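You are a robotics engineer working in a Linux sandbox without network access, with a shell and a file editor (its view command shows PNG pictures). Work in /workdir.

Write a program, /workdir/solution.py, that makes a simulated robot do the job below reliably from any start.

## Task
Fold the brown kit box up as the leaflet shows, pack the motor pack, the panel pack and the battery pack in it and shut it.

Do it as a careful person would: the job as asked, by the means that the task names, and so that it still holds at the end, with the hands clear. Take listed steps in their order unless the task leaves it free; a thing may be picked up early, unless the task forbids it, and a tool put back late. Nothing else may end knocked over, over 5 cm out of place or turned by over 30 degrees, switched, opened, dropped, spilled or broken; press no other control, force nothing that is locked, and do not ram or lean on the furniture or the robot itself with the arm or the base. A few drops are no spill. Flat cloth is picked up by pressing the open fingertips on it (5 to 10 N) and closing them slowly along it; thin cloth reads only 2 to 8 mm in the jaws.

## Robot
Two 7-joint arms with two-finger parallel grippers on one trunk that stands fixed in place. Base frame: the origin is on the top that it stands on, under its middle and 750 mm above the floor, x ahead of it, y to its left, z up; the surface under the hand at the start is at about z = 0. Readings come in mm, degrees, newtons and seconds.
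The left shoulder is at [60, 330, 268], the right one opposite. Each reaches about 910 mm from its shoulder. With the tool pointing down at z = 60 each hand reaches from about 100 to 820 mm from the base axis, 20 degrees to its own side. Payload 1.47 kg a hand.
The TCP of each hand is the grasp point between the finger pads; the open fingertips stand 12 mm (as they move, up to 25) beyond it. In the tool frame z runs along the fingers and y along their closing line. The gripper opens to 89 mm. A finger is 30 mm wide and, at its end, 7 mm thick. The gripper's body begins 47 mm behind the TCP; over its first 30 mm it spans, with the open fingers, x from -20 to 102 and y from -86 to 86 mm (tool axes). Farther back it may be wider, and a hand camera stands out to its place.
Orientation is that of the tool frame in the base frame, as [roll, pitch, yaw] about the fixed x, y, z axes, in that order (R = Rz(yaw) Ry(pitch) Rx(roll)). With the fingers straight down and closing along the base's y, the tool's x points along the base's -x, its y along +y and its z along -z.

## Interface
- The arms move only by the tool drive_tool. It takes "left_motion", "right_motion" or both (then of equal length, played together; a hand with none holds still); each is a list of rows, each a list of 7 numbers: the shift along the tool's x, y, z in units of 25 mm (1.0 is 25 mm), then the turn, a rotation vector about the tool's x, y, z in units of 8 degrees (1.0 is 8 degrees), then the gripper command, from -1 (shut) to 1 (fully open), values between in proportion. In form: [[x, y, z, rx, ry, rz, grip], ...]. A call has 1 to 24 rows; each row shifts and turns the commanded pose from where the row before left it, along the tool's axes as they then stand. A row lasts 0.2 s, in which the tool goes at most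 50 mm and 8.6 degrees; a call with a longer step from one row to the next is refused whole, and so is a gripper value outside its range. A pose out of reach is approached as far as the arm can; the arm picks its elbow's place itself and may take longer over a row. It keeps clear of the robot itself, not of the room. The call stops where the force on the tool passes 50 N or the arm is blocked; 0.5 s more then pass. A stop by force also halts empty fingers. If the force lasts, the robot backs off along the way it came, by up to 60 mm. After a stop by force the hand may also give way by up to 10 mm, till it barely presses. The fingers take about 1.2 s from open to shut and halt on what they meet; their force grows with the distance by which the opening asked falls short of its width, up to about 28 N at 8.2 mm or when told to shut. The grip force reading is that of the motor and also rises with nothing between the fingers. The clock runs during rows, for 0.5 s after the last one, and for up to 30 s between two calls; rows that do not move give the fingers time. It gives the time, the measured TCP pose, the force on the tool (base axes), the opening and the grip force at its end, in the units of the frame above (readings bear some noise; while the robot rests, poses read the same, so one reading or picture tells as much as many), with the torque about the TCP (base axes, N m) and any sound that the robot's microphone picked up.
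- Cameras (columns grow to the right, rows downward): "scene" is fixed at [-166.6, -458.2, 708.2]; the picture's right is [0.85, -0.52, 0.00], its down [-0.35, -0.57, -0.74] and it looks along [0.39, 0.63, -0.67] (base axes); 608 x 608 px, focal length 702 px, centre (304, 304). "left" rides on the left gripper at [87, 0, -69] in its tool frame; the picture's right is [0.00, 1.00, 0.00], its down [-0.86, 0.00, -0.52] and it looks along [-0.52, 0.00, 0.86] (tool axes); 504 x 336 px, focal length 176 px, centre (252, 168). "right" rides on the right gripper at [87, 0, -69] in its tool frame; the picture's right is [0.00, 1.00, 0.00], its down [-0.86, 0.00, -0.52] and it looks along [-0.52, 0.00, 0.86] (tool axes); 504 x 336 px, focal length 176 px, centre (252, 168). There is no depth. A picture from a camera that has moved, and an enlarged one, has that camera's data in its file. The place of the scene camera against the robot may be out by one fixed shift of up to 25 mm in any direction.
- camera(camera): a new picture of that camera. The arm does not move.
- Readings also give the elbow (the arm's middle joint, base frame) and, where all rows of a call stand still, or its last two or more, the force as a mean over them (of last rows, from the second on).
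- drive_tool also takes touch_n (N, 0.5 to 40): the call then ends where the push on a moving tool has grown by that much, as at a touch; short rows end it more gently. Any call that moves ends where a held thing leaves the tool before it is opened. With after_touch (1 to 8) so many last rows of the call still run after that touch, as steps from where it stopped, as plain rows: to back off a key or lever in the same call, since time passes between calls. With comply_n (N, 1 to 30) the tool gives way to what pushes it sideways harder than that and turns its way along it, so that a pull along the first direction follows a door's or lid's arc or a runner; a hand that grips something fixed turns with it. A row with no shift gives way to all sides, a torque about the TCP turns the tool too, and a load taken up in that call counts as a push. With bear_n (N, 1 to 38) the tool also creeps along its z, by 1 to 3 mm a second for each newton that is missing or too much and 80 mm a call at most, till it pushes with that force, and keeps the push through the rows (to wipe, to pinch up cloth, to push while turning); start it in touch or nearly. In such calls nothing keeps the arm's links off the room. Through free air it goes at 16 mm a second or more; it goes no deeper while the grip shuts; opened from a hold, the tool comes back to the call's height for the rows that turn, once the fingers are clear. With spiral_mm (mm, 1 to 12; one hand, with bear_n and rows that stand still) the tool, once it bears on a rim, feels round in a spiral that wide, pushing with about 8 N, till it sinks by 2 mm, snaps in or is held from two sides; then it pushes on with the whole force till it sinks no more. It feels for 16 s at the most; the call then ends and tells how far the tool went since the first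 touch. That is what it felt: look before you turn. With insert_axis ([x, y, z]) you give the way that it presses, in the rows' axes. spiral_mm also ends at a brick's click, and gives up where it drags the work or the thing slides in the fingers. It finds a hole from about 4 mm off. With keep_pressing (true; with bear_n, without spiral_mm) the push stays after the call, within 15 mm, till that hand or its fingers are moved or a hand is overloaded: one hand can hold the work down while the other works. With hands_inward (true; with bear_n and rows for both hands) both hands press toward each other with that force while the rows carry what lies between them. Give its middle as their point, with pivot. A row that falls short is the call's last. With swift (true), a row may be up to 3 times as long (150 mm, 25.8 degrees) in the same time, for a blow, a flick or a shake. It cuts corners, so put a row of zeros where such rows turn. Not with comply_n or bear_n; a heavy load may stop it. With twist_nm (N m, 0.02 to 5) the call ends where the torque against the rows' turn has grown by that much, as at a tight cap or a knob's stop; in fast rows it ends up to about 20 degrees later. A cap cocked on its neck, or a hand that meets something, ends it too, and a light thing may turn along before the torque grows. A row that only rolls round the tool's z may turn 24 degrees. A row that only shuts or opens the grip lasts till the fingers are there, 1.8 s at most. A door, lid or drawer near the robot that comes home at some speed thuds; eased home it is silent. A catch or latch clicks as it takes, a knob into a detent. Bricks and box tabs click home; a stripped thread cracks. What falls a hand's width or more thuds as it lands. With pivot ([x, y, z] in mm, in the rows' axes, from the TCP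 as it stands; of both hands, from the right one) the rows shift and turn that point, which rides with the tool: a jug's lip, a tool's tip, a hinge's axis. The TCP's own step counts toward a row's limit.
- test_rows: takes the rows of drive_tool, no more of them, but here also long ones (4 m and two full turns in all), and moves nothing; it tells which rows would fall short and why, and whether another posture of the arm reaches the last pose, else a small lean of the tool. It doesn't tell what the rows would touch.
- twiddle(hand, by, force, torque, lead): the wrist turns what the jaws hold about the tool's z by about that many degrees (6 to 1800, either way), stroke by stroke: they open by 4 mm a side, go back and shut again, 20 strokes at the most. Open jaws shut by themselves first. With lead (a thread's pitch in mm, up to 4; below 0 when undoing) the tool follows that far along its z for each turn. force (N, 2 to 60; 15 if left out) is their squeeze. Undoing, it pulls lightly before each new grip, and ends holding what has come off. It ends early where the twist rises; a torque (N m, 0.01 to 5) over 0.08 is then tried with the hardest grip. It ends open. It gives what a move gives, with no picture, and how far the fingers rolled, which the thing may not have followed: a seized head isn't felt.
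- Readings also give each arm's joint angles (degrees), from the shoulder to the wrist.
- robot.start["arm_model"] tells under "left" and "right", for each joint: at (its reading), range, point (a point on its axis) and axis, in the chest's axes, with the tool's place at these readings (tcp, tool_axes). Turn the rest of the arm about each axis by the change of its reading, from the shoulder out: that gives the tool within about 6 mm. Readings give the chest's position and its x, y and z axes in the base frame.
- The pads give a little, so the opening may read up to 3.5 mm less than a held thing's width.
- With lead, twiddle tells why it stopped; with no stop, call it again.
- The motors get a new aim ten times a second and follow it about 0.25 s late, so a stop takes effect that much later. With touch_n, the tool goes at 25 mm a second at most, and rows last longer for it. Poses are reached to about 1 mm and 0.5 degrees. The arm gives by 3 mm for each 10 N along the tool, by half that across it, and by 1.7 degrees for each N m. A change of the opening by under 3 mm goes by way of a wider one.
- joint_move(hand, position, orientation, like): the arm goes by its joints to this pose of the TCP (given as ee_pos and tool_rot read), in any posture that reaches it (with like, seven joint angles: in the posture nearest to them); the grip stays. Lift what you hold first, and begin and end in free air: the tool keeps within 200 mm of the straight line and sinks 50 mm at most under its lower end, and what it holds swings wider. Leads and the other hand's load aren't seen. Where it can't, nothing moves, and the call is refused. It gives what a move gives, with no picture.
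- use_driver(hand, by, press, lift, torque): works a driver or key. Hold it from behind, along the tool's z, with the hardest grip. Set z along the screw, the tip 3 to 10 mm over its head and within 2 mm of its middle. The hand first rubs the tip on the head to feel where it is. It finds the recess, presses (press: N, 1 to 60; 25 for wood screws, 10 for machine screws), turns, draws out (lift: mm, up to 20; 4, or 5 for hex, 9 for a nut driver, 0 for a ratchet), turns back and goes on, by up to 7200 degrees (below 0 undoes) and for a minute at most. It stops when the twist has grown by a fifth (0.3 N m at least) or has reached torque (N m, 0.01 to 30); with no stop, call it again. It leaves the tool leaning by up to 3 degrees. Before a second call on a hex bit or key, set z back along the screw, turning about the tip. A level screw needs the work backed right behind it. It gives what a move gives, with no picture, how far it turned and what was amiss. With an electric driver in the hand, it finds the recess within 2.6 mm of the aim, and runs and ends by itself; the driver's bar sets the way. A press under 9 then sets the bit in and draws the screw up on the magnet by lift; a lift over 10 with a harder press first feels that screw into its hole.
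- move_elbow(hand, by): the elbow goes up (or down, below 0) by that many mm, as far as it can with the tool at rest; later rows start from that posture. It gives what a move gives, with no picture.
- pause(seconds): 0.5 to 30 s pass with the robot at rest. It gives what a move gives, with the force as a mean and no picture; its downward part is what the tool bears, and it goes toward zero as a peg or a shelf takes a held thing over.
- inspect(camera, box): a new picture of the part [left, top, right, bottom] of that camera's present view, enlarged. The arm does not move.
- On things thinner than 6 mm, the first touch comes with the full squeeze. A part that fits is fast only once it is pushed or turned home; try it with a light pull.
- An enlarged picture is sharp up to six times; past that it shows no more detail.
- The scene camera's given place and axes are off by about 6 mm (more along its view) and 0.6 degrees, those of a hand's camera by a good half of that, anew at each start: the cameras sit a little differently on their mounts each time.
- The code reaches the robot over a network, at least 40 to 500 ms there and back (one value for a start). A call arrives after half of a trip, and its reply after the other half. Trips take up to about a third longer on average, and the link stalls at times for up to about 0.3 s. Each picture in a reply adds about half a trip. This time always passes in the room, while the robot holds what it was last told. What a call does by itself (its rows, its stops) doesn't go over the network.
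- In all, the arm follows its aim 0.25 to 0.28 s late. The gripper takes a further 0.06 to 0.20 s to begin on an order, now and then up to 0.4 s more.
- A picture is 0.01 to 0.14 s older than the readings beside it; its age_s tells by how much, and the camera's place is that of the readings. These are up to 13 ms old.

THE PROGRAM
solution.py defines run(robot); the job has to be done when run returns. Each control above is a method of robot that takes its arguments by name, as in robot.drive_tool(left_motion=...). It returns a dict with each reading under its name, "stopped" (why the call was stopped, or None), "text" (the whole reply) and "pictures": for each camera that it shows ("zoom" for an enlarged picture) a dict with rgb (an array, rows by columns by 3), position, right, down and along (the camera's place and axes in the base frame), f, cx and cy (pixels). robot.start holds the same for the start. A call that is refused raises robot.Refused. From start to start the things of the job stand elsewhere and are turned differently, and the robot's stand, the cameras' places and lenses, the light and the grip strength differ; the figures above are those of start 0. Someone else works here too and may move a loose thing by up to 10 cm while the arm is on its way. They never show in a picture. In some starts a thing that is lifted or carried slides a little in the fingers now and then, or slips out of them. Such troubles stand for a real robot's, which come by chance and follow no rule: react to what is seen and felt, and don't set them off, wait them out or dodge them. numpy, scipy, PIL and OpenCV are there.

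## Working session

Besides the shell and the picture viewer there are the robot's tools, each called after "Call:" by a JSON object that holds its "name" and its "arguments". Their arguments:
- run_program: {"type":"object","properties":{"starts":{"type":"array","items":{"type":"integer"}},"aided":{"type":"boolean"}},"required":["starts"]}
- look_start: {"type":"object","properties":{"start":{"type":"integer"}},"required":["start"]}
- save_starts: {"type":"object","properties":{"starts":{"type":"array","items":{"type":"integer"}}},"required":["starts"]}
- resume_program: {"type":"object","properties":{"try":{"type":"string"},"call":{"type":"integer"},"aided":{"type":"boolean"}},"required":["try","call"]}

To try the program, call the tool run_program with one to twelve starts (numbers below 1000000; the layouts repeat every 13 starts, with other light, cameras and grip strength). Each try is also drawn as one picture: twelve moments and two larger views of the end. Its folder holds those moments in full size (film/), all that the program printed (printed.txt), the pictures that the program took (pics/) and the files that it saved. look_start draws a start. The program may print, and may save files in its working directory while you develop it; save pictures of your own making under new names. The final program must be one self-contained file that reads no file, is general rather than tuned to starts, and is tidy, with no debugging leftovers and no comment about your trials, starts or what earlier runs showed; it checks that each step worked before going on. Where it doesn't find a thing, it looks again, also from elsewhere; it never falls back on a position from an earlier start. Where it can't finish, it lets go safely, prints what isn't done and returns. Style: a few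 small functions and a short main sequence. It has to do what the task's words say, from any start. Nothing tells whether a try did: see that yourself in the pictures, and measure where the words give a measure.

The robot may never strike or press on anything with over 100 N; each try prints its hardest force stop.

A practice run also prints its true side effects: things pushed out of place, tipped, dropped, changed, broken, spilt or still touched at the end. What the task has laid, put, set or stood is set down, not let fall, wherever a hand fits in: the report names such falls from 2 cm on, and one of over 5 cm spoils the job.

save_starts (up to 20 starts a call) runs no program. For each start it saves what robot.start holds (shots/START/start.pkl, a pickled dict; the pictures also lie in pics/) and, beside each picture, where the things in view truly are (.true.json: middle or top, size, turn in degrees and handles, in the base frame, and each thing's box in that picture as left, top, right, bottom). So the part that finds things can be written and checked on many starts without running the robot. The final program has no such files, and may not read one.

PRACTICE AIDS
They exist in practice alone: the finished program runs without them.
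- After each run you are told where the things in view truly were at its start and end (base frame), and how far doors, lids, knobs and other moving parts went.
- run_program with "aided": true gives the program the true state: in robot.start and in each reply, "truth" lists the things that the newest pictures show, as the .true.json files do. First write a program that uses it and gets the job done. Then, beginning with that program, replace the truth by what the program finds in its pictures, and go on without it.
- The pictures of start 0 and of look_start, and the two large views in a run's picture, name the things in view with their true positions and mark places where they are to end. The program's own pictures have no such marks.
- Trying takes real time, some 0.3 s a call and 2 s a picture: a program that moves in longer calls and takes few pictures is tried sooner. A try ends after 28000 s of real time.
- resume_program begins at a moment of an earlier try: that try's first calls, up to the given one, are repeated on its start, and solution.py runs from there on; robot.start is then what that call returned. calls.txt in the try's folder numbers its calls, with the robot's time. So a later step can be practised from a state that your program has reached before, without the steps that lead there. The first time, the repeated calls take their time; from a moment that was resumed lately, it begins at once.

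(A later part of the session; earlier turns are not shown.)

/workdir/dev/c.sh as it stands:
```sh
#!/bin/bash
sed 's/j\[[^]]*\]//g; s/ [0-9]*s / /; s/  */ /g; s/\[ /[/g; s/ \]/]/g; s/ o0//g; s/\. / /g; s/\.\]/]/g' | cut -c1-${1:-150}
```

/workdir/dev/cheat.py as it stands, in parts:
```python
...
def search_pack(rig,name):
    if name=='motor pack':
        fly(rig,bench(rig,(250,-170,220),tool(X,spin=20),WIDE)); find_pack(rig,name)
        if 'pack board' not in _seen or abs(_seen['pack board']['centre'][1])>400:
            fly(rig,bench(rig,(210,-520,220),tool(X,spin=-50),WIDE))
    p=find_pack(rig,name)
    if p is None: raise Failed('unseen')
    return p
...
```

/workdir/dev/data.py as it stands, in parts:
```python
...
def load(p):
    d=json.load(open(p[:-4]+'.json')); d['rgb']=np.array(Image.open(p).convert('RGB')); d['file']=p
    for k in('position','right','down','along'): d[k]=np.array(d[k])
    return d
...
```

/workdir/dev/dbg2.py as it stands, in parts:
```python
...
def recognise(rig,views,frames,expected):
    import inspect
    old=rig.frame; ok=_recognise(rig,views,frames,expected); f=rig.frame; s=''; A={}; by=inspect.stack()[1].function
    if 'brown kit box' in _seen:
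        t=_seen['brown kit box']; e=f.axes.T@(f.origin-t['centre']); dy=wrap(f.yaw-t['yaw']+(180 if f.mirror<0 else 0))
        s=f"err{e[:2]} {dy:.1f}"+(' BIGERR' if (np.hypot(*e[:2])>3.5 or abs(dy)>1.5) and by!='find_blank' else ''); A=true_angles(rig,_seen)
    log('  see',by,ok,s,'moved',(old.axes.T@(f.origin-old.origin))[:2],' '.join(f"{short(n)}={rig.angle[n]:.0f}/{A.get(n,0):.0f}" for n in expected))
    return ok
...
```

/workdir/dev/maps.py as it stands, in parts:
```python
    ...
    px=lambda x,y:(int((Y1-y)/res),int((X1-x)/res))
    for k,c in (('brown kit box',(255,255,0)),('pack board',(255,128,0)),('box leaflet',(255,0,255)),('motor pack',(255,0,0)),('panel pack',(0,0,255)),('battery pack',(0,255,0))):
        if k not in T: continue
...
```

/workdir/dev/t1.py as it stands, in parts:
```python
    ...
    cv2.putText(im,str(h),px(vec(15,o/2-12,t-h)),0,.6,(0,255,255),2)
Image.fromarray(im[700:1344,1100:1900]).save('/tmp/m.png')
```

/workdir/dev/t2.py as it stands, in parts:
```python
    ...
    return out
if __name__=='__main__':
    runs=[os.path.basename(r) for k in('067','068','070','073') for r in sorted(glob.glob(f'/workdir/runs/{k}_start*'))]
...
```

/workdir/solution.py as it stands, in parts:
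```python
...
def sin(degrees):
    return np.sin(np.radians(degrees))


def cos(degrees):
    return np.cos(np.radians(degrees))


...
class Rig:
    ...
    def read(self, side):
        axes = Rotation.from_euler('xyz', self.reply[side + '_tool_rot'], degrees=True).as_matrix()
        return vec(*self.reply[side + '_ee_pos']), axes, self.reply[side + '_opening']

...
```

```bash
cd /workdir; sed -n '/^def far_side/,/^def front_wall/p' dev/tray.py; sed -n '/^def squeeze_ear/,$p' dev/tray.py; cat dev/main.py | sed -n '/^def achieve/,$p'; ls runs | grep '^079'; sed -n '/survey done/,/back_wall done/p' runs/079_start137/log.txt | grep -v '^reset\|^bring\|^home' | dev/c.sh 170
```

```text
def far_side(rig):
    """N holds the floor down; F folds the far side up and turns its front ear in."""
    yaw = wrap(rig.frame.yaw) * rig.frame.mirror
    point, axes, _ = bench(rig, (44, 112, 120), tool(-X, -6, -10, min(yaw, 0)))
    travel(rig, 'F', bench(rig, (250, 0, 180), tool(Y), 45))
    rig.swing('N', bench(rig, (330, 330, 330), tool(-Y)), [0, -20, 0, 120, 0, 70, -90])
    rig.move(N=[bench(rig, (220, 170, 226), tool(-X, spin=45)), (point, axes, 0)])
    hold(rig, 'N', (*(point + axes[:, 2] * tip_length(0))[:2], 3), axes, against=-X)
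    if rig.angle['far side'] < 55:
        Panel(rig, 'F', 'far side', vec(96.3, -10, 1.5), X, 48.7, Y).fold()
        check_side(rig, 'far')
    fold_ear(rig, 'F', 1, -1, lambda a: tool(Y, 8), [at_tip(vec(139, -110, 14), tool(Y, 8), 0)])
    let_go(rig, 'N', 120)
    rig.move(F=[bench(rig, (250, 0, 180), tool(Y), 45)])
    rig.move(N=[bench(rig, (220, 170, 226), tool(-X, spin=45)), bench(rig, (330, 330, 330), tool(-Y))])


def near_side(rig):
    """The same for the near side."""
    make_room(rig)
    hold(rig, 'N', (55, 5, 3), tool(X, 10, spin=20), against=X)
    travel(rig, 'F', at_tip(vec(-30, -150, 130), tool(Y), 45))
    rig.move(F=[at_tip(vec(-90, -40, 120), tool(Y), 45)])
    if rig.angle['near side'] < 55:
        Panel(rig, 'F', 'near side', vec(-96.3, -5, 1.5), -X, 48.7, Y).fold()
        check_side(rig, 'near')
    fold_ear(rig, 'F', -1, -1, lambda a: tool(Y, np.interp(a, [60, 110], [-12, 6]), np.interp(a, [25, 45, 65, 80], [20, 10, 2, 0])),
             [at_tip(vec(*p), tool(Y, -12, 20), 0) for p in ((-130, -75, 45), (-122, -78, 14), (-114, -100, 14))])
    let_go(rig, 'N')


def front_wall(rig):
def squeeze_ear(rig, hand, side, axes):
    """Pinches a back ear flat against its side wall, so that it stays turned in."""
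    def at(angle, opening):
        point = vec(side * (96.3 - 38 * sin(angle) + 1.5 * cos(angle)), 83.2 + 38 * cos(angle) + 1.5 * sin(angle), 14)
        return at_tip(point, axes, opening, -side * X)
    arc = [at(55, 44), at(75, 44), at(95, 44), at(115, 42), at(135, 34), at(155, 23)]
    shut = at_tip(vec(side * 94, 46, 14), axes, 0)
    approach(rig, hand, arc[0], 55)
    st(rig, 'behind', hand, 1)
    rig.move(step=10, **{hand: [*arc, shut, shut, shut]})
    st(rig, 'squeezed', hand, 1)
    check_card(rig, hand, 2)
    rig.angle['far back ear' if side > 0 else 'near back ear'] = 92
    rig.move(step=10, **{hand: [jaws(shut, 23), *arc[::-1], up(arc[0], 60)]})
    st(rig, 'left', hand)


def back_ears(rig):
    """Each hand turns one back ear in while the other keeps the box in place."""
    hold(rig, 'F', (-50, -25, 3), tool(Y, 0, -5), 15)
    fold_ear(rig, 'N', 1, 1, lambda a: tool(-Y), z=16)
    squeeze_ear(rig, 'N', 1, tool(-Y))
    pinch(rig, 'N', (96.3, 38, 14), tool(-Y), 34)
    let_go(rig, 'F', 110)
    fold_ear(rig, 'F', -1, 1, lambda a: tool(Y, 0, np.interp(a, [30, 80], [-12, 0])), z=16)
    squeeze_ear(rig, 'F', -1, tool(Y, 0, -8))
    unpinch(rig, 'N', 34, 90)
def achieve(rig, step, place, expected, least):
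    """Does a step, and again if it goes wrong or the panels do not stand at their least angles."""
    for _ in range(4):
        bring(rig, place)
        went_well = attempt(rig, step)
        look_round(rig, expected)
        if went_well and all(rig.angle[panel] >= angle for panel, angle in least.items()):
            log('====', step.__name__, 'done, calls', rig.robot.n); st(rig, 'state', '')
            return
        log('AGAIN', step.__name__); st(rig, 'state', '')
    raise Failed(f'{step.__name__} did not work')


def run(robot):
    rig, left = Rig(robot), list(STEPS)
    try:
        find_blank(rig)
        while left:
            achieve(rig, *left[0])
            left.pop(0)
    except (Failed, robot.Refused) as trouble:
        back_off(rig)
        print(f'Stopped: {trouble}. Not done:', ', '.join(step.__name__.replace('_', ' ') for step, *_ in left))
        log('FAILED', trouble); st(rig, 'at', j=1)
079_start130
079_start131
079_start132
079_start133
079_start135
079_start137
079_start138
079_start139
079_start140
079_start142
==== survey done, calls 48
state box[-1 1 2] 0
 see look True err[0.3 -0.4] 0.4 moved [-0.2 0.2] 
hold N[-52.8 -46.2 27.9] e[-2.7 -4.2 6.7] F[-6 1 23] box[1 -1 2] 0
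table F[136.2 -9.7 25.1] e[3.5 0.3 1.8] F[1 -3 6] o46 box[1 -1 2] 0
swept F[123.4 -9.7 25.6] e[5.7 0.3 0.5] F[6 2 2] o47 box[1 -1 2] 0
lean F[122.5 -9.8 25.7] e[9.6 0.2 0.6] F[13 2 0] o48 box[1 -1 2] 0
 high -0.2 off 0.7 more 11.1
first F[114.6 -10.1 51.5] e[7.5 -0.1 1.8] F[11 0 2] o47 fs=33 box[1 -1 2] 0
 off 0.6
released F[126.9 -10.1 26.8] e[0 0 0] F[0 0 0] o45 fs=12 box[1 -1 2] 0
folded F[63.5 -9.3 48.7] e[9 0.7 6.9] F[10 -5 15] o25 fbe=-22 ffe=-22 fs=145 box[1 -1 2] 0
left F[97.6 -9 131.5] e[0 0 0] F[0 0 0] o40 fbe=-10 ffe=-10 fs=75 box[1 -1 2] 0
 see look True err[0.1 -0.5] -0.0 moved [0.8 -1.1] fs=75/75 ffe=-11/-10 fbe=-11/-10
beside F[110.1 -98.4 38] e[0 0 0] F[1 -1 0] ffe=15 fs=83 box[0 1 2] -0
ear in F[74.8 -49 38.5] e[0 0 0] F[-1 0 0] ffe=148 fs=70 box[0 1 2] -0
ear out F[77.2 -106.2 90.4] e[0 0 0] F[0 -1 -1] ffe=77 box[0 1 2] -0
 see look_round True err[0.5 -0.5] -0.1 moved [0.4 0] fs=69/69 ffe=77/77 fbe=-10/-10
==== far_side done, calls 84
state fbe=-10 ffe=77 fs=69 box[0 1 2] -0
 see look True err[0.3 -0.2] 0.0 moved [-0.2 0.3] 
pinched F[96.3 1.6 38.3] e[0 0 0] F[-1 -1 0] o3 fs=90 box[0 0 2] 0
carried F[96.4 0.4 39.3] e[0 0 0] F[0 -1 -1] o3 box[0 -1 2] -0
 see look_round True err[1.1 -0.4] 0.3 moved [-0 -1.3] 
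 see look True err[1.1 -1] 0.4 moved [-0 -0.6] 
hold N[58 5.3 28.7] e[8.1 -5.6 8.3] F[5 -1 22] fs=76 box[-1 1 2] 0
table F[-131.2 -5.5 25.9] e[0 0 0] F[1 0 1] o44 box[-1 1 2] 0
swept F[-123.9 -3.5 25.5] e[-6.2 1.5 -0.4] F[-5 -1 4] o46 box[-1 1 2] 0
lean F[-122.4 -3.3 25.1] e[-11.8 1.7 -0.8] F[-15 1 6] o48 box[-1 1 2] 0
 high 0.6 off 0.8 more 13.3
first F[-114.6 -5.4 46.8] e[-9.9 -0.4 -3.7] F[-12 0 2] o47 ns=27 box[2 0 2] 0
 off 0.4
released F[-129.1 -5.1 25.8] e[-1.2 -0.1 -1.6] F[-1 -3 6] o45 ns=8 box[2 0 2] 0
folded F[-63.1 -3.9 45.9] e[-8.5 1.1 4.1] F[-12 -8 18] o26 nbe=-26 nfe=-26 ns=147 box[2 0 1] 0
left F[-97 -2.3 130.4] e[0 0 0] F[0 0 0] o40 nbe=-14 nfe=-14 ns=76 box[2 0 2] 0
 see look True err[-0.5 0.1] -0.4 moved [1.4 -0.2] ns=76/76 nfe=-11/-14 nbe=-14/-14
beside F[-109.8 -96.6 35.2] e[0 0 0] F[0 0 0] nfe=14 ns=84 box[-1 0 2] -0
ear in F[-69.1 -48.4 38.2] e[0 0 0] F[0 0 1] nfe=149 ns=74 box[-1 0 2] -0
ear out F[-78.4 -102.1 92.8] e[0 0 0] F[0 -1 0] nfe=77 box[-1 0 2] -0
 see look_round True err[1.3 -1.1] -0.3 moved [0.9 -0.2] ns=74/74 nfe=78/77 nbe=-16/-14
==== near_side done, calls 131
state fbe=-10 ffe=76 fs=76 nbe=-14 nfe=77 ns=74 box[-1 1 2] -0
 see look True err[1.4 -1.3] -0.2 moved [0.1 -0.2] 
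hold N[71.3 38.6 28.4] e[7 0.5 5.9] F[-2 6 23] box[1 -2 2] -0
table F[55.4 -162.7 25.5] e[0.4 -0.1 2.2] F[-1 -2 7] o46 box[1 -2 2] -0
swept F[54.9 -154.1 25] e[-0.1 -6.4 -0.5] F[-1 -13 7] o49 box[1 -2 2] -0
lean F[54.9 -154.1 25] e[-0.1 -6.4 -0.5] F[-1 -13 7] o49 box[1 -2 2] -0
 high 0.2 off -0.9 more 7.9
curled F[53.6 -127.7 71] e[-1.4 -3.9 1.4] F[-2 -8 7] o47 iw=35 wt=26 box[1 0 2] -0
released F[53.6 -164 30.7] e[0 0 0] F[0 0 0] o45 iw=12 wt=7 box[1 -1 2] -0
pinched F[56.6 -124.5 55.1] e[1.6 0.7 0.3] F[0 -2 1] o3 fw=10 iw=45 wt=35 box[1 -1 2] -0
up F[56.2 -75.2 101.9] e[1.2 -1 -2.7] F[3 -3 -6] o3 ffe=88 fw=84 iw=-1 nfe=88 ns=78 wt=6 box[0 -1 4] -0 t2
back F[54.2 -112.8 165.5] e[0 0 0] F[0 0 0] o40 ffe=77 fw=40 iw=14 nfe=77 wt=15 box[0 -1 2] -0
 see look_round True err[0.9 -0.9] 0.3 moved [3.4 -0.1] fw=41/40 wt=6/15 iw=22/14
==== front_wall done, calls 157
state fbe=-10 ffe=77 fs=75 fw=40 iw=14 nbe=-14 nfe=77 ns=76 wt=15 box[-1 1 2] 0
 see look True err[-0.1 -0.5] 0.3 moved [-1 0.4] 
pinched N[95.9 34.6 35.8] e[0 0 0] F[0 1 0] o3 ffe=86 fs=90 fw=37 box[-1 1 2] -1
before F[-34.1 -180.3 80] e[0 0 0] F[-1 0 0] box[-1 1 2] -1
up F[-43.6 -78 89.3] e[2.4 -1 -0.8] F[1 -2 1] o20 ffe=90 fw=90 iw=16 nfe=95 ns=73 wt=18 box[-1 2 2] -1
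astride F[-80.3 -74.9 62.4] e[1.8 -0.9 1] F[2 -3 3] o89 wt=23 box[-2 2 2] -1
side in F[-72.9 -72.7 68.5] e[0.2 0.3 0.7] F[-3 -4 4] o68 iw=24 nfe=90 ns=90 wt=30 box[-1 3 2] -1
press F[-70.9 -66.9 66.3] e[-0.1 -0.9 4.4] F[-5 -8 12] o66 iw=28 wt=60 box[0 2 2] -2
 see look True err[2 0.4] 0.4 moved [3.9 6.7] wt=49/59 iw=40/27
lean F[-71 -70.2 61.6] e[2.2 4 12] F[0 -6 23] o67 iw=16 wt=87 box[-2 0 2] 0
roll N[53.8 -58.9 33.1] e[-1.2 0.6 2.7] F[1 1 2] o29 F[-71.1 -70 61.3] e[2.1 4.2 11.7] F[0 -5 22] o66 iw=57 wt=97 box[-2 0 2] -1
 ! 181 stopped in row 4 (left hand): the held thing left the tool
deep N[55.1 -67.1 33.2] e[0.1 0.4 0.2] F[-1 2 1] o18 F[-70.9 -71 65.1] e[0.2 -1 0.8] F[0 -1 2] o63 iw=92 wt=77 box[1 -3 2] -1
squeezed N[55.8 -68.1 34.8] e[0.8 -0.6 -0.2] F[-1 -1 -4] o9 F[-70.9 -69.9 66.1] e[0.2 0.1 1.8] F[0 0 3] o63 iw=108 wt=72 box[1 0 3] 0 t1
loose N[56 -68.1 34.6] e[1 -0.6 1.6] F[1 -1 3] o10 F[-70.8 -70.9 64.7] e[0.3 -0.9 0.4] F[0 0 1] o63 iw=99 wt=80 box[1 -1 2] 0
 ! 185 heard: click, click
lean F[-68.5 -68 59.8] e[2.6 2 12.3] F[1 -9 27] o68 iw=92 wt=88 box[1 0 2] 0
 ! 189 stopped in row 1 (left hand): the held thing left the tool
locked box[1 0 2] 0
 see look_round True err[1.3 0.3] 0.1 moved [2.4 0.6] fw=89/89 wt=87/89 iw=92/90 fs=88/89 ns=90/90 ffe=90/90 nfe=90/90
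==== roll_wall done, calls 197
state fbe=-10 ffe=90 fs=89 fw=89 iw=90 nbe=-15 nfe=90 ns=90 wt=89 box[-1 0 2] 0
 see look True err[1.6 4.6] 0.2 BIGERR moved [0.3 4.3] 
pinched N[95.7 37.2 37.1] e[0 0 0] F[0 0 1] o2 box[-1 -4 2] 0
carried N[98.5 38.9 38.7] e[0 0 0] F[-1 0 0] o2 box[2 -2 3] -0
 see look_round True err[-0.3 -1] 0.0 moved [2.7 -2] 
 see look True err[0 -1] 0.1 moved [0.3 -0] 
hold F[-49.6 -26.4 28.1] e[2.1 2.2 6.5] F[0 -2 14] box[0 1 2] 0
beside N[109.6 98.8 39] e[0 0 0] F[0 0 0] fbe=3 box[0 1 2] 0
ear in N[71.1 49.6 38.5] e[0 0 0] F[-1 0 0] fbe=159 box[0 1 2] 0
ear out N[72 104.9 95.5] e[0 0 0] F[0 0 1] fbe=83 box[0 1 2] 0
behind N[88.4 108.9 36.7] e[0 0 0] F[0 0 0] o43 box[0 2 2] 0
squeezed N[95.1 43.5 37.9] e[1.1 -2.5 -0.5] F[-2 4 3] o8 fbe=172 box[1 1 2] 0
left N[88.2 102.6 98.3] e[0 0 0] F[1 0 1] o44 fbe=94 box[1 1 2] 0
 see look True err[-0.2 0.4] 0.5 moved [0.8 1.4] 
pinched N[95.9 40.4 39.7] e[-0.4 2.4 1.3] F[2 1 1] o3 box[-1 0 2] 1
beside F[-106.9 89.3 40.9] e[-0.4 -3.8 1.1] F[-2 0 0] nbe=24 box[-1 0 2] -0
ear in F[-70.3 45.7 42.5] e[0 0 0] F[0 1 0] nbe=158 box[-2 0 2] -0
ear out F[-73.8 100.3 97.3] e[0 0 0] F[0 -1 0] nbe=82 box[-2 1 2] -0
behind F[-88.7 104.6 37.5] e[0 0 0] F[-1 -1 -1] o44 box[-2 1 2] -0
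squeezed F[-95.6 44.7 36.5] e[-1.6 2.1 -1.6] F[-2 4 1] o7 nbe=172 box[-1 -3 2] 1
left F[-87 101.9 95.1] e[0 0 0] F[0 0 -1] o44 nbe=92 box[-2 0 2] -0
 see look_round True err[0.5 -0.1] -0.4 moved [-1.3 -0.5] nbe=92/92 fbe=92/94
==== back_ears done, calls 244
state fbe=94 ffe=90 fs=90 fw=89 iw=91 nbe=92 nfe=90 ns=90 wt=89 box[-1 0 2] -0
 packs | mot [31 -255 8] y-99 h28 s0.88 err[0 -6 0] -5 | pan [-46 -239 8] y-95 h18 s0.95 err[0 -3 0] 0 | bat [-123 -225 8] y-108 h19 s0.86 err[0 -3 0] 1
 see look_round True err[0.2 -0.2] -0.3 moved [-0.3 -0] 
==== clear_the_way done, calls 247
state fbe=94 ffe=90 fs=90 fw=89 iw=91 nbe=92 nfe=90 ns=90 wt=89 box[0 0 2] -0
 see look True err[1.2 1.9] -0.6 moved [1 2.1] 
pinched N[96.2 38.2 42.4] e[0 0 0] F[0 0 1] o3 box[0 -3 2] 0
carried N[97.4 36.2 40.8] e[1.2 -2 -1.6] F[0 4 14] o3 box[1 -4 2] -0
 see look_round True err[0 -0.7] 0.0 moved [1 -4.7] 
 see look True err[0.9 -0.7] 0.1 moved [0.8 -0.1] 
hold N[63.1 186.4 28.1] e[10.2 -3.7 9.4] F[5 1 22] box[-1 0 2] 0
table F[-119.7 181.1 28.6] e[-0.2 -0.9 2.2] F[-1 -1 6] o46 box[-1 0 2] 0
swept F[-111.5 179.9 28.7] e[-6.9 -2.1 0.1] F[-10 0 0] o47 box[-1 0 2] 0
lean F[-110.7 180.2 28.8] e[-10.3 -1.8 0.2] F[-13 -1 0] o48 box[-1 0 2] 0
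 high 4.1 off -0.6 more 11.8
first F[-103.6 179.1 49.2] e[-7.8 -2.9 0.4] F[-14 -2 3] o48 nwg=32 box[0 0 2] 0
 off 1.0
released F[-114.2 179.5 29.1] e[1.7 -2.5 0.5] F[1 0 2] o45 nwg=12 box[0 0 2] 0
folded F[-59.3 179.8 36.8] e[-1.9 -1.9 6.3] F[-4 -4 13] o25 nwg=172 box[0 0 2] 0
lean F[-59.3 179.8 36.8] e[-1.9 -1.9 6.3] F[-4 -4 13] o25 box[0 0 2] 0
left F[-90.1 179.8 111.7] e[0 0 0] F[0 1 1] o40 nwg=95 box[0 0 2] 0
 see look_round True err[-0.5 -0.5] -0.1 moved [0.6 0.2] nwg=94/95
==== near_wing done, calls 293
state fbe=93 ffe=90 fs=90 fw=89 iw=91 nbe=92 nfe=90 ns=90 nwg=95 wt=88 box[1 1 2] -0
 see look True err[-1.9 -0.9] 0.3 moved [-1.4 -0.3] 
hold F[-55 188.2 27.9] e[-4.6 6.3 12.8] F[-6 -1 21] box[3 4 2] 0
table N[119.7 189 23.8] e[0.1 -1 0.5] F[-1 2 6] o45 box[3 4 2] 0
swept N[110.8 189.8 26.3] e[6.2 -0.2 1.4] F[9 2 -1] o47 box[2 4 2] 0
lean N[110 189.8 26.7] e[9.7 -0.2 1.8] F[14 0 0] o47 fwg=3 box[2 4 2] 0
 high -0.4 off 0.1 more 11.2
first N[102.8 190 47.3] e[7.1 0 2.2] F[11 2 3] o47 fwg=35 box[2 4 2] 0
 off 1.1
released N[115 191.4 25.2] e[0 0 0] F[-1 0 0] o45 fwg=13 box[2 4 2] 0
folded N[58.8 188.2 34.2] e[2.1 -1.8 2.9] F[3 2 8] o25 fwg=172 box[2 4 2] 0
lean N[60.1 188.2 33.3] e[3.4 -1.8 3] F[4 2 9] o25 box[2 4 2] 0
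left N[88.5 186.8 113.6] e[0 0 0] F[0 0 -1] o40 fwg=96 box[2 4 2] 0
 see look_round True err[0.4 0.1] 0.1 moved [2.3 2.9] fwg=96/96
==== far_wing done, calls 322
state fbe=93 ffe=90 fs=90 fwg=96 fw=89 iw=91 nbe=92 nfe=90 ns=90 nwg=95 wt=88 box[0 0 2] 0
 see look True err[1.9 0.2] -0.4 moved [1.5 0.1] 
hold F[40.3 132.2 26.6] e[1.3 -1 11] F[0 -9 24] box[-1 4 2] -0
table N[63.7 280.8 27.2] e[0.8 0.7 1.3] F[-4 4 15] o46 box[-1 4 2] -0
swept N[64.9 269.9 27.7] e[2 4.8 0.2] F[4 21 0] o49 box[-3 2 2] -1
lean N[64.9 269.9 27.7] e[2 4.8 0.2] F[4 21 0] o49 box[-3 2 2] -1
 high 2.7 off 0.7 more 6.3
first N[64.7 263.6 49.5] e[1.9 3.1 1.9] F[4 13 4] o48 flap=34 box[-3 2 2] -1
 off 0.2
released N[61.9 276.6 28.7] e[0 0 0] F[0 0 0] o45 flap=12 box[-3 3 2] -1
folded N[64.1 239.2 54.8] e[1 0.2 -1.4] F[0 4 -1] o25 flap=113 box[-3 3 2] -1
left N[62.9 249.1 111.1] e[0 0 0] F[1 1 -1] o39 flap=58 box[-3 4 2] -1
 see look_round True err[0.5 -1.1] -0.2 moved [-3.4 1.8] flap=58/58
==== fold_flap done, calls 347
state fbe=93 ffe=90 fs=90 fwg=96 flap=58 fw=89 iw=91 nbe=92 nfe=90 ns=90 nwg=95 wt=88 box[0 1 2] -0
 see look True err[0.4 -0.6] -0.3 moved [-0.1 0.5] 
hold F[-39.7 -27.2 27] e[0.9 3.8 6.6] F[0 -1 14] box[1 2 2] -0
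 see look True err[1.3 -1.8] -0.1 moved [0.9 -0.2] 
pinched N[64.3 254.1 38.6] e[1.2 1.5 0.8] F[0 3 1] o3 flap=90 box[-1 2 2] -0
lifted N[63.3 30.3 216.3] e[0.3 1.9 -0.1] F[1 1 -5] o3 F[-40.7 -26 29] e[0.8 5 8.6] F[-1 -2 20] bw=89 flap=34 lid=7 box[-1 3 5] -0 t3
let go N[65.7 219.6 211.1] e[0 0 0] F[0 0 0] o50 bw=39 flap=50 lid=0 box[-1 4 2] 1
 see look_round True err[0.4 -0.5] 0.4 moved [-1 3.2] bw=38/39 lid=2/0 flap=50/50
==== back_wall done, calls 376
```

```bash
cd /workdir; cat > dev/lay2.py <<'E'
import json,glob,numpy as np,cv2,sys
src=open('/workdir/dev/old/v080/solution.py').read(); G={}; exec(src,G)
def layouts():
    out=[]
    for s in range(13):
        T={}
        for f in glob.glob(f'/workdir/shots/{s}/pics/*.true.json'):
            d=json.load(open(f)); d=d if isinstance(d,list) else d.get('things',d)
            for t in d: T[t['name']]=t
        b=T['brown kit box']; m=1 if np.cos(np.radians(b['yaw']))>0 else -1
        P={}
        for n in('box leaflet','pack board','brown kit box'):
            if n not in T: continue
            t=T[n]; c=t['centre']; a=np.radians(t['yaw']); w,h=t['size'][0]/2,t['size'][1]/2
            P[n]=np.array([(c[0]+u*np.cos(a)-v*np.sin(a),m*(c[1]+u*np.sin(a)+v*np.cos(a))) for u,v in((-w,-h),(w,-h),(w,h),(-w,h))])
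        out.append(P)
    return out
if __name__=='__main__':
    k=1.05; im=np.full((1150,900,3),255,np.uint8); px=lambda p:np.int32(np.c_[160+p[:,0]*k,520-p[:,1]*k])
    for x in range(-100,700,100): cv2.polylines(im,[px(np.array([(x,-600),(x,500)]))],0,(225,)*3); cv2.putText(im,str(x),tuple(px(np.array([(x,480)]))[0].tolist()),0,.45,(0,0,0))
    for y in range(-600,501,100): cv2.polylines(im,[px(np.array([(-150,y),(700,y)]))],0,(225,)*3); cv2.putText(im,str(y),tuple(px(np.array([(-148,y)]))[0].tolist()),0,.45,(0,0,0))
    for s,P in enumerate(layouts()):
        for n,c in(('box leaflet',(60,60,60)),('pack board',(0,140,255))):
            if n in P:
                cv2.polylines(im,[px(P[n])],1,c,1,cv2.LINE_AA)
                q=P[n][np.argmin(P[n][:,0])] if 'leaf' in n else P[n][np.argmax(P[n][:,1])]
                cv2.putText(im,str(s),tuple(px(q[None])[0].tolist()),0,.55,(255,0,0),2)
    for x,y,r in((0,0,50),(60,330,63),(60,-330,63)): cv2.circle(im,tuple(px(np.array([(x,y)]))[0].tolist()),int(r*k),(0,0,0),2)
    for place,c in((G['TRAY'],(0,160,0)),(G['EARS'],(0,0,220))):
        A=dict.fromkeys(G['PANELS'],0.0); A.update({'far side':74,'near side':74})
        for f in G['faces'](G['Frame'](*place),A)[::2]: cv2.polylines(im,[px(f)],1,c,1,cv2.LINE_AA)
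    cv2.imwrite('/tmp/m.png',im)
E
python3 dev/lay2.py
```

```text
(no output)
```

View /tmp/m.png

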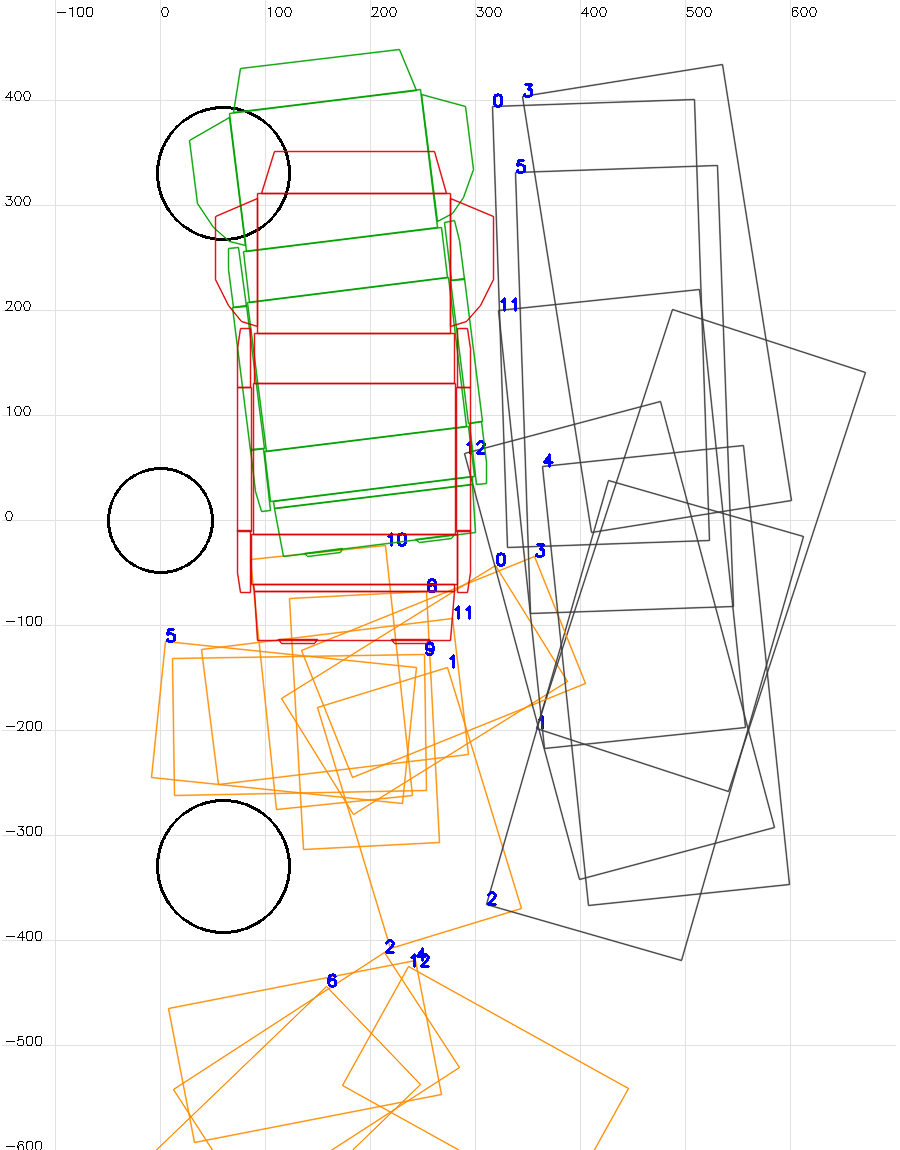

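```bash
cd /workdir; cat dev/x2.py; echo ------; cat dev/x3.py | head -30; echo -----; cat dev/sub.py; sed -n '/^def carry/,/^def check_side/p' dev/tray.py; sed -n '/^def fold_ear/,$p' dev/base.py; sed -n '/^def back_wall/,/^def behind_lid/p' dev/lid.py; for r in runs/079*; do echo $r $(grep 'clear_the_way done' $r/log.txt); done
```

```text
def setup(robot):
    rig=Rig(robot); truth(rig)
    for c in('left','right'): rig.robot.camera(camera=c)
    t=_seen['brown kit box']; m=1 if cos(t['yaw'])>0 else -1
    rig.frame=Frame(t['centre'][0],t['centre'][1],wrap(t['yaw']-(180 if m<0 else 0)),m)
    rig.side={'N':'left','F':'right'} if m>0 else {'N':'right','F':'left'}
    rig.angle.update(true_angles(rig,_seen)); st(rig,'state',j=1)
    return rig
def pic(rig,tag,*cams):
    from PIL import Image
    for c in cams:
        if c=='zoom':
            p=rig.robot.start['pictures']['scene'] if 'scene' in rig.robot.start['pictures'] else None
            if not hasattr(rig,'sc'): rig.sc=rig.robot.camera(camera='scene')['pictures']['scene']
            p=rig.sc; d=rig.frame.origin+Z*80-p['position']; u=p['cx']+p['f']*(d@p['right'])/(d@p['along']); v=p['cy']+p['f']*(d@p['down'])/(d@p['along']); k=p['f']*190/(d@p['along'])
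            r=rig.robot.inspect(camera='scene',box=[int(np.clip(x,0,608)) for x in(u-k,v-k,u+k,v+k)])['pictures']['zoom']
        else: r=rig.robot.camera(camera=rig.side[c])['pictures'][rig.side[c]]
        Image.fromarray(r['rgb']).save(f'p_{tag}_{c}.png')
    for n in('lid','flap','back wall'): log('     ',n,_seen[n].get('now'),rig.frame.axes.T@(vec(*_seen[n]['centre'])-rig.frame.origin))
def look(rig,expected=None): pass
------
def tp(rig,n):
    rig.robot.camera(camera=rig.side['F']); t=_seen[n]; return Pack(rig.frame.axes.T@(vec(*t['centre'])-rig.frame.origin)-Z*PACKS[n][0][2]/2, azimuth(rig.frame.axes.T@turn(Z,t['yaw'])@X), vec(*PACKS[n][0]))
def run(robot):
    rig=Rig(robot); find_blank(rig); make_room(rig); n='motor pack'
    p=tp(rig,n); axes=grip_for(rig,p,p.bottom+1000*X)[0][1]
    for o in (0,40):
        side=None
        for k,h in enumerate((3,7,10,13,17,22,26)):
            p=tp(rig,n); side=p.axes[:,1]*np.sign(p.axes[:,1]@(p.bottom-tp(rig,'panel pack').bottom))
            if k%2: side=-side
            if side@(p.bottom-tp(rig,'panel pack').bottom)<0 and (o or h>9): side=-side
            at=lambda d,z=0:at_tip(p.bottom+side*(20+o/2+d)+Z*(28-h+z),axes,o)
            fly(rig,at(19,60)); rig.move(F=[at(19)]); rig.move(step=3,F=[at(4),at(4)]); q=rig.pose('F'); rig.move(F=[at(15),at(15,60)])
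            p2=tp(rig,n); print(o,h,'thickness',round((q[0]-p2.bottom)@side-20-q[2]/2,1),'o',q[2],end=' | ')
            if h in(13,26):
                g=grip_for(rig,p2,p2.bottom+1000*X)[0]; top=at_tip(p2.bottom+Z*28,axes,0); rig.move(F=[up(top,40),up(top,5)]); rig.move(options={'touch_n':2},F=[up(top,-9)]); rig.move(step=4,options={'bear_n':5},F=[shifted(rig.goal('F'),side*16)]); let_go(rig,'F',60)
-----
def sub(f,*pairs):
    s=open('/workdir/dev/'+f).read()
    for a,b in zip(pairs[::2],pairs[1::2]):
        assert s.count(a)==1,(f,a,s.count(a)); s=s.replace(a,b)
    open('/workdir/dev/'+f,'w').write(s)
def carry(rig, to):
    """Slides the box by a wall; toward the packs' board its front is lifted on the way."""
    hand, tilt = 'F', 6 * (to == LID)
    if rig.angle['near side'] < 45:
        pinch(rig, hand, (96.3, 0, 14), tool(Y), 60)
    elif rig.angle['back wall'] > 18:
        pinch(rig, hand, (20, -68, 32), tool(X), 36, layers=3)
    else:
        hand = 'N'
        make_room(rig)
        pinch(rig, hand, (96.3, 38, 14), tool(-Y), 34)
    here, new = rig.goal(hand), spot(rig, *to)
    raised = about(here, BACK, X, -tilt)
    rig.move(step=15, **{hand: [raised, rig.frame.into(new.out(raised)), rig.frame.into(new.out(here))]})
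    rig.frame, rig.angle['floor'] = new, tilt / 4
    st(rig, 'carried', hand, 1)
    unpinch(rig, hand, 36, 90)


def bring(rig, place):
    """Gets the box to the place where the next step has room."""
    for _ in range(6):
        there = spot(rig, *place)
        way = rig.frame.axes.T @ (there.origin - rig.frame.origin)
        flat = rig.angle['far side'] < 45
        log('bring', way, wrap(there.yaw - rig.frame.yaw))
        if np.linalg.norm(way) < (13 if place == FLAT else 9) and (place == FLAT or abs(wrap(there.yaw - rig.frame.yaw)) < 5):
            return
        if flat:
            attempt(rig, drag_blank, way)
        else:
            attempt(rig, carry, place)
        look_round(rig)
    raise Failed('the box does not slide to its place')


def check_side(rig, side):
def fold_ear(rig, hand, side, end, axes, start=None, z=14):
    """Sweeps an ear round till it lies along its side wall; axes gives the tool's axes at an angle."""
    def at(angle, off=0):
        along, normal = vec(-side * sin(angle), end * cos(angle), 0), vec(side * cos(angle), end * sin(angle), 0)
        return poke(vec(side * 98, end * 68.2, z) + along * np.interp(angle, [20, 60], [30, 38]) + normal * (1.5 + off),
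                    normal, axes(angle))
    start = start or [at(0, 18)]
    approach(rig, hand, start[0], 55)
    rig.move(step=10, **{hand: [*start, at(0)]})
    st(rig, 'beside', hand, 1)
    rig.move(**{hand: [at(a) for a in [*range(10, 61, 10), *range(72, 150, 12), 152, 152]]})
    st(rig, 'ear in', hand, 1)
    rig.move(**{hand: [*[at(a) for a in range(135, 55, -15)], up(at(60), 55)]})
    st(rig, 'ear out', hand)
def back_wall(rig):
    """Lifts the lid by its flap till the back wall stands against the ears, and lets it spring back."""
    def at(angle):
        grip = about(at_tip(vec(58, 252.6, 14), tool(X, 12), 0), vec(0, 252.6, 1.5), X, max(0, angle - 54))
        return shifted(grip, 180.9 * (slope(angle) - Y) + Z * np.clip(angle - first, 0, 8))
    first = int(max(0, rig.angle['back wall'] + 0.73 * rig.angle['lid']))
    if first > 24:
        return
    hold(rig, 'F', (-40, -25, 3), tool(X, 0, -5), 15)
    pinch(rig, 'N', vec(58, 71.7, 14) + 180.9 * slope(first), tool(X, 12), 70, 60)
    rig.move(step=20, N=[at(a) for a in [*range(first + 5, 96, 5), *[96] * 8]])
    st(rig, 'lifted', 'NF')
    rig.move(N=[at(a) for a in range(92, 35, -8)])
    unpinch(rig, 'N', 50, 60)
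    st(rig, 'let go', 'N')
    let_go(rig, 'F')


def behind_lid(angle):
runs/079_start130 ==== clear_the_way done, calls 270
runs/079_start131 ==== clear_the_way done, calls 297
runs/079_start132 ==== clear_the_way done, calls 277
runs/079_start133 ==== clear_the_way done, calls 260
runs/079_start135 ==== clear_the_way done, calls 260
runs/079_start137 ==== clear_the_way done, calls 247
runs/079_start138 ==== clear_the_way done, calls 284
runs/079_start139 ==== clear_the_way done, calls 263
runs/079_start140
runs/079_start142 ==== clear_the_way done, calls 287
```

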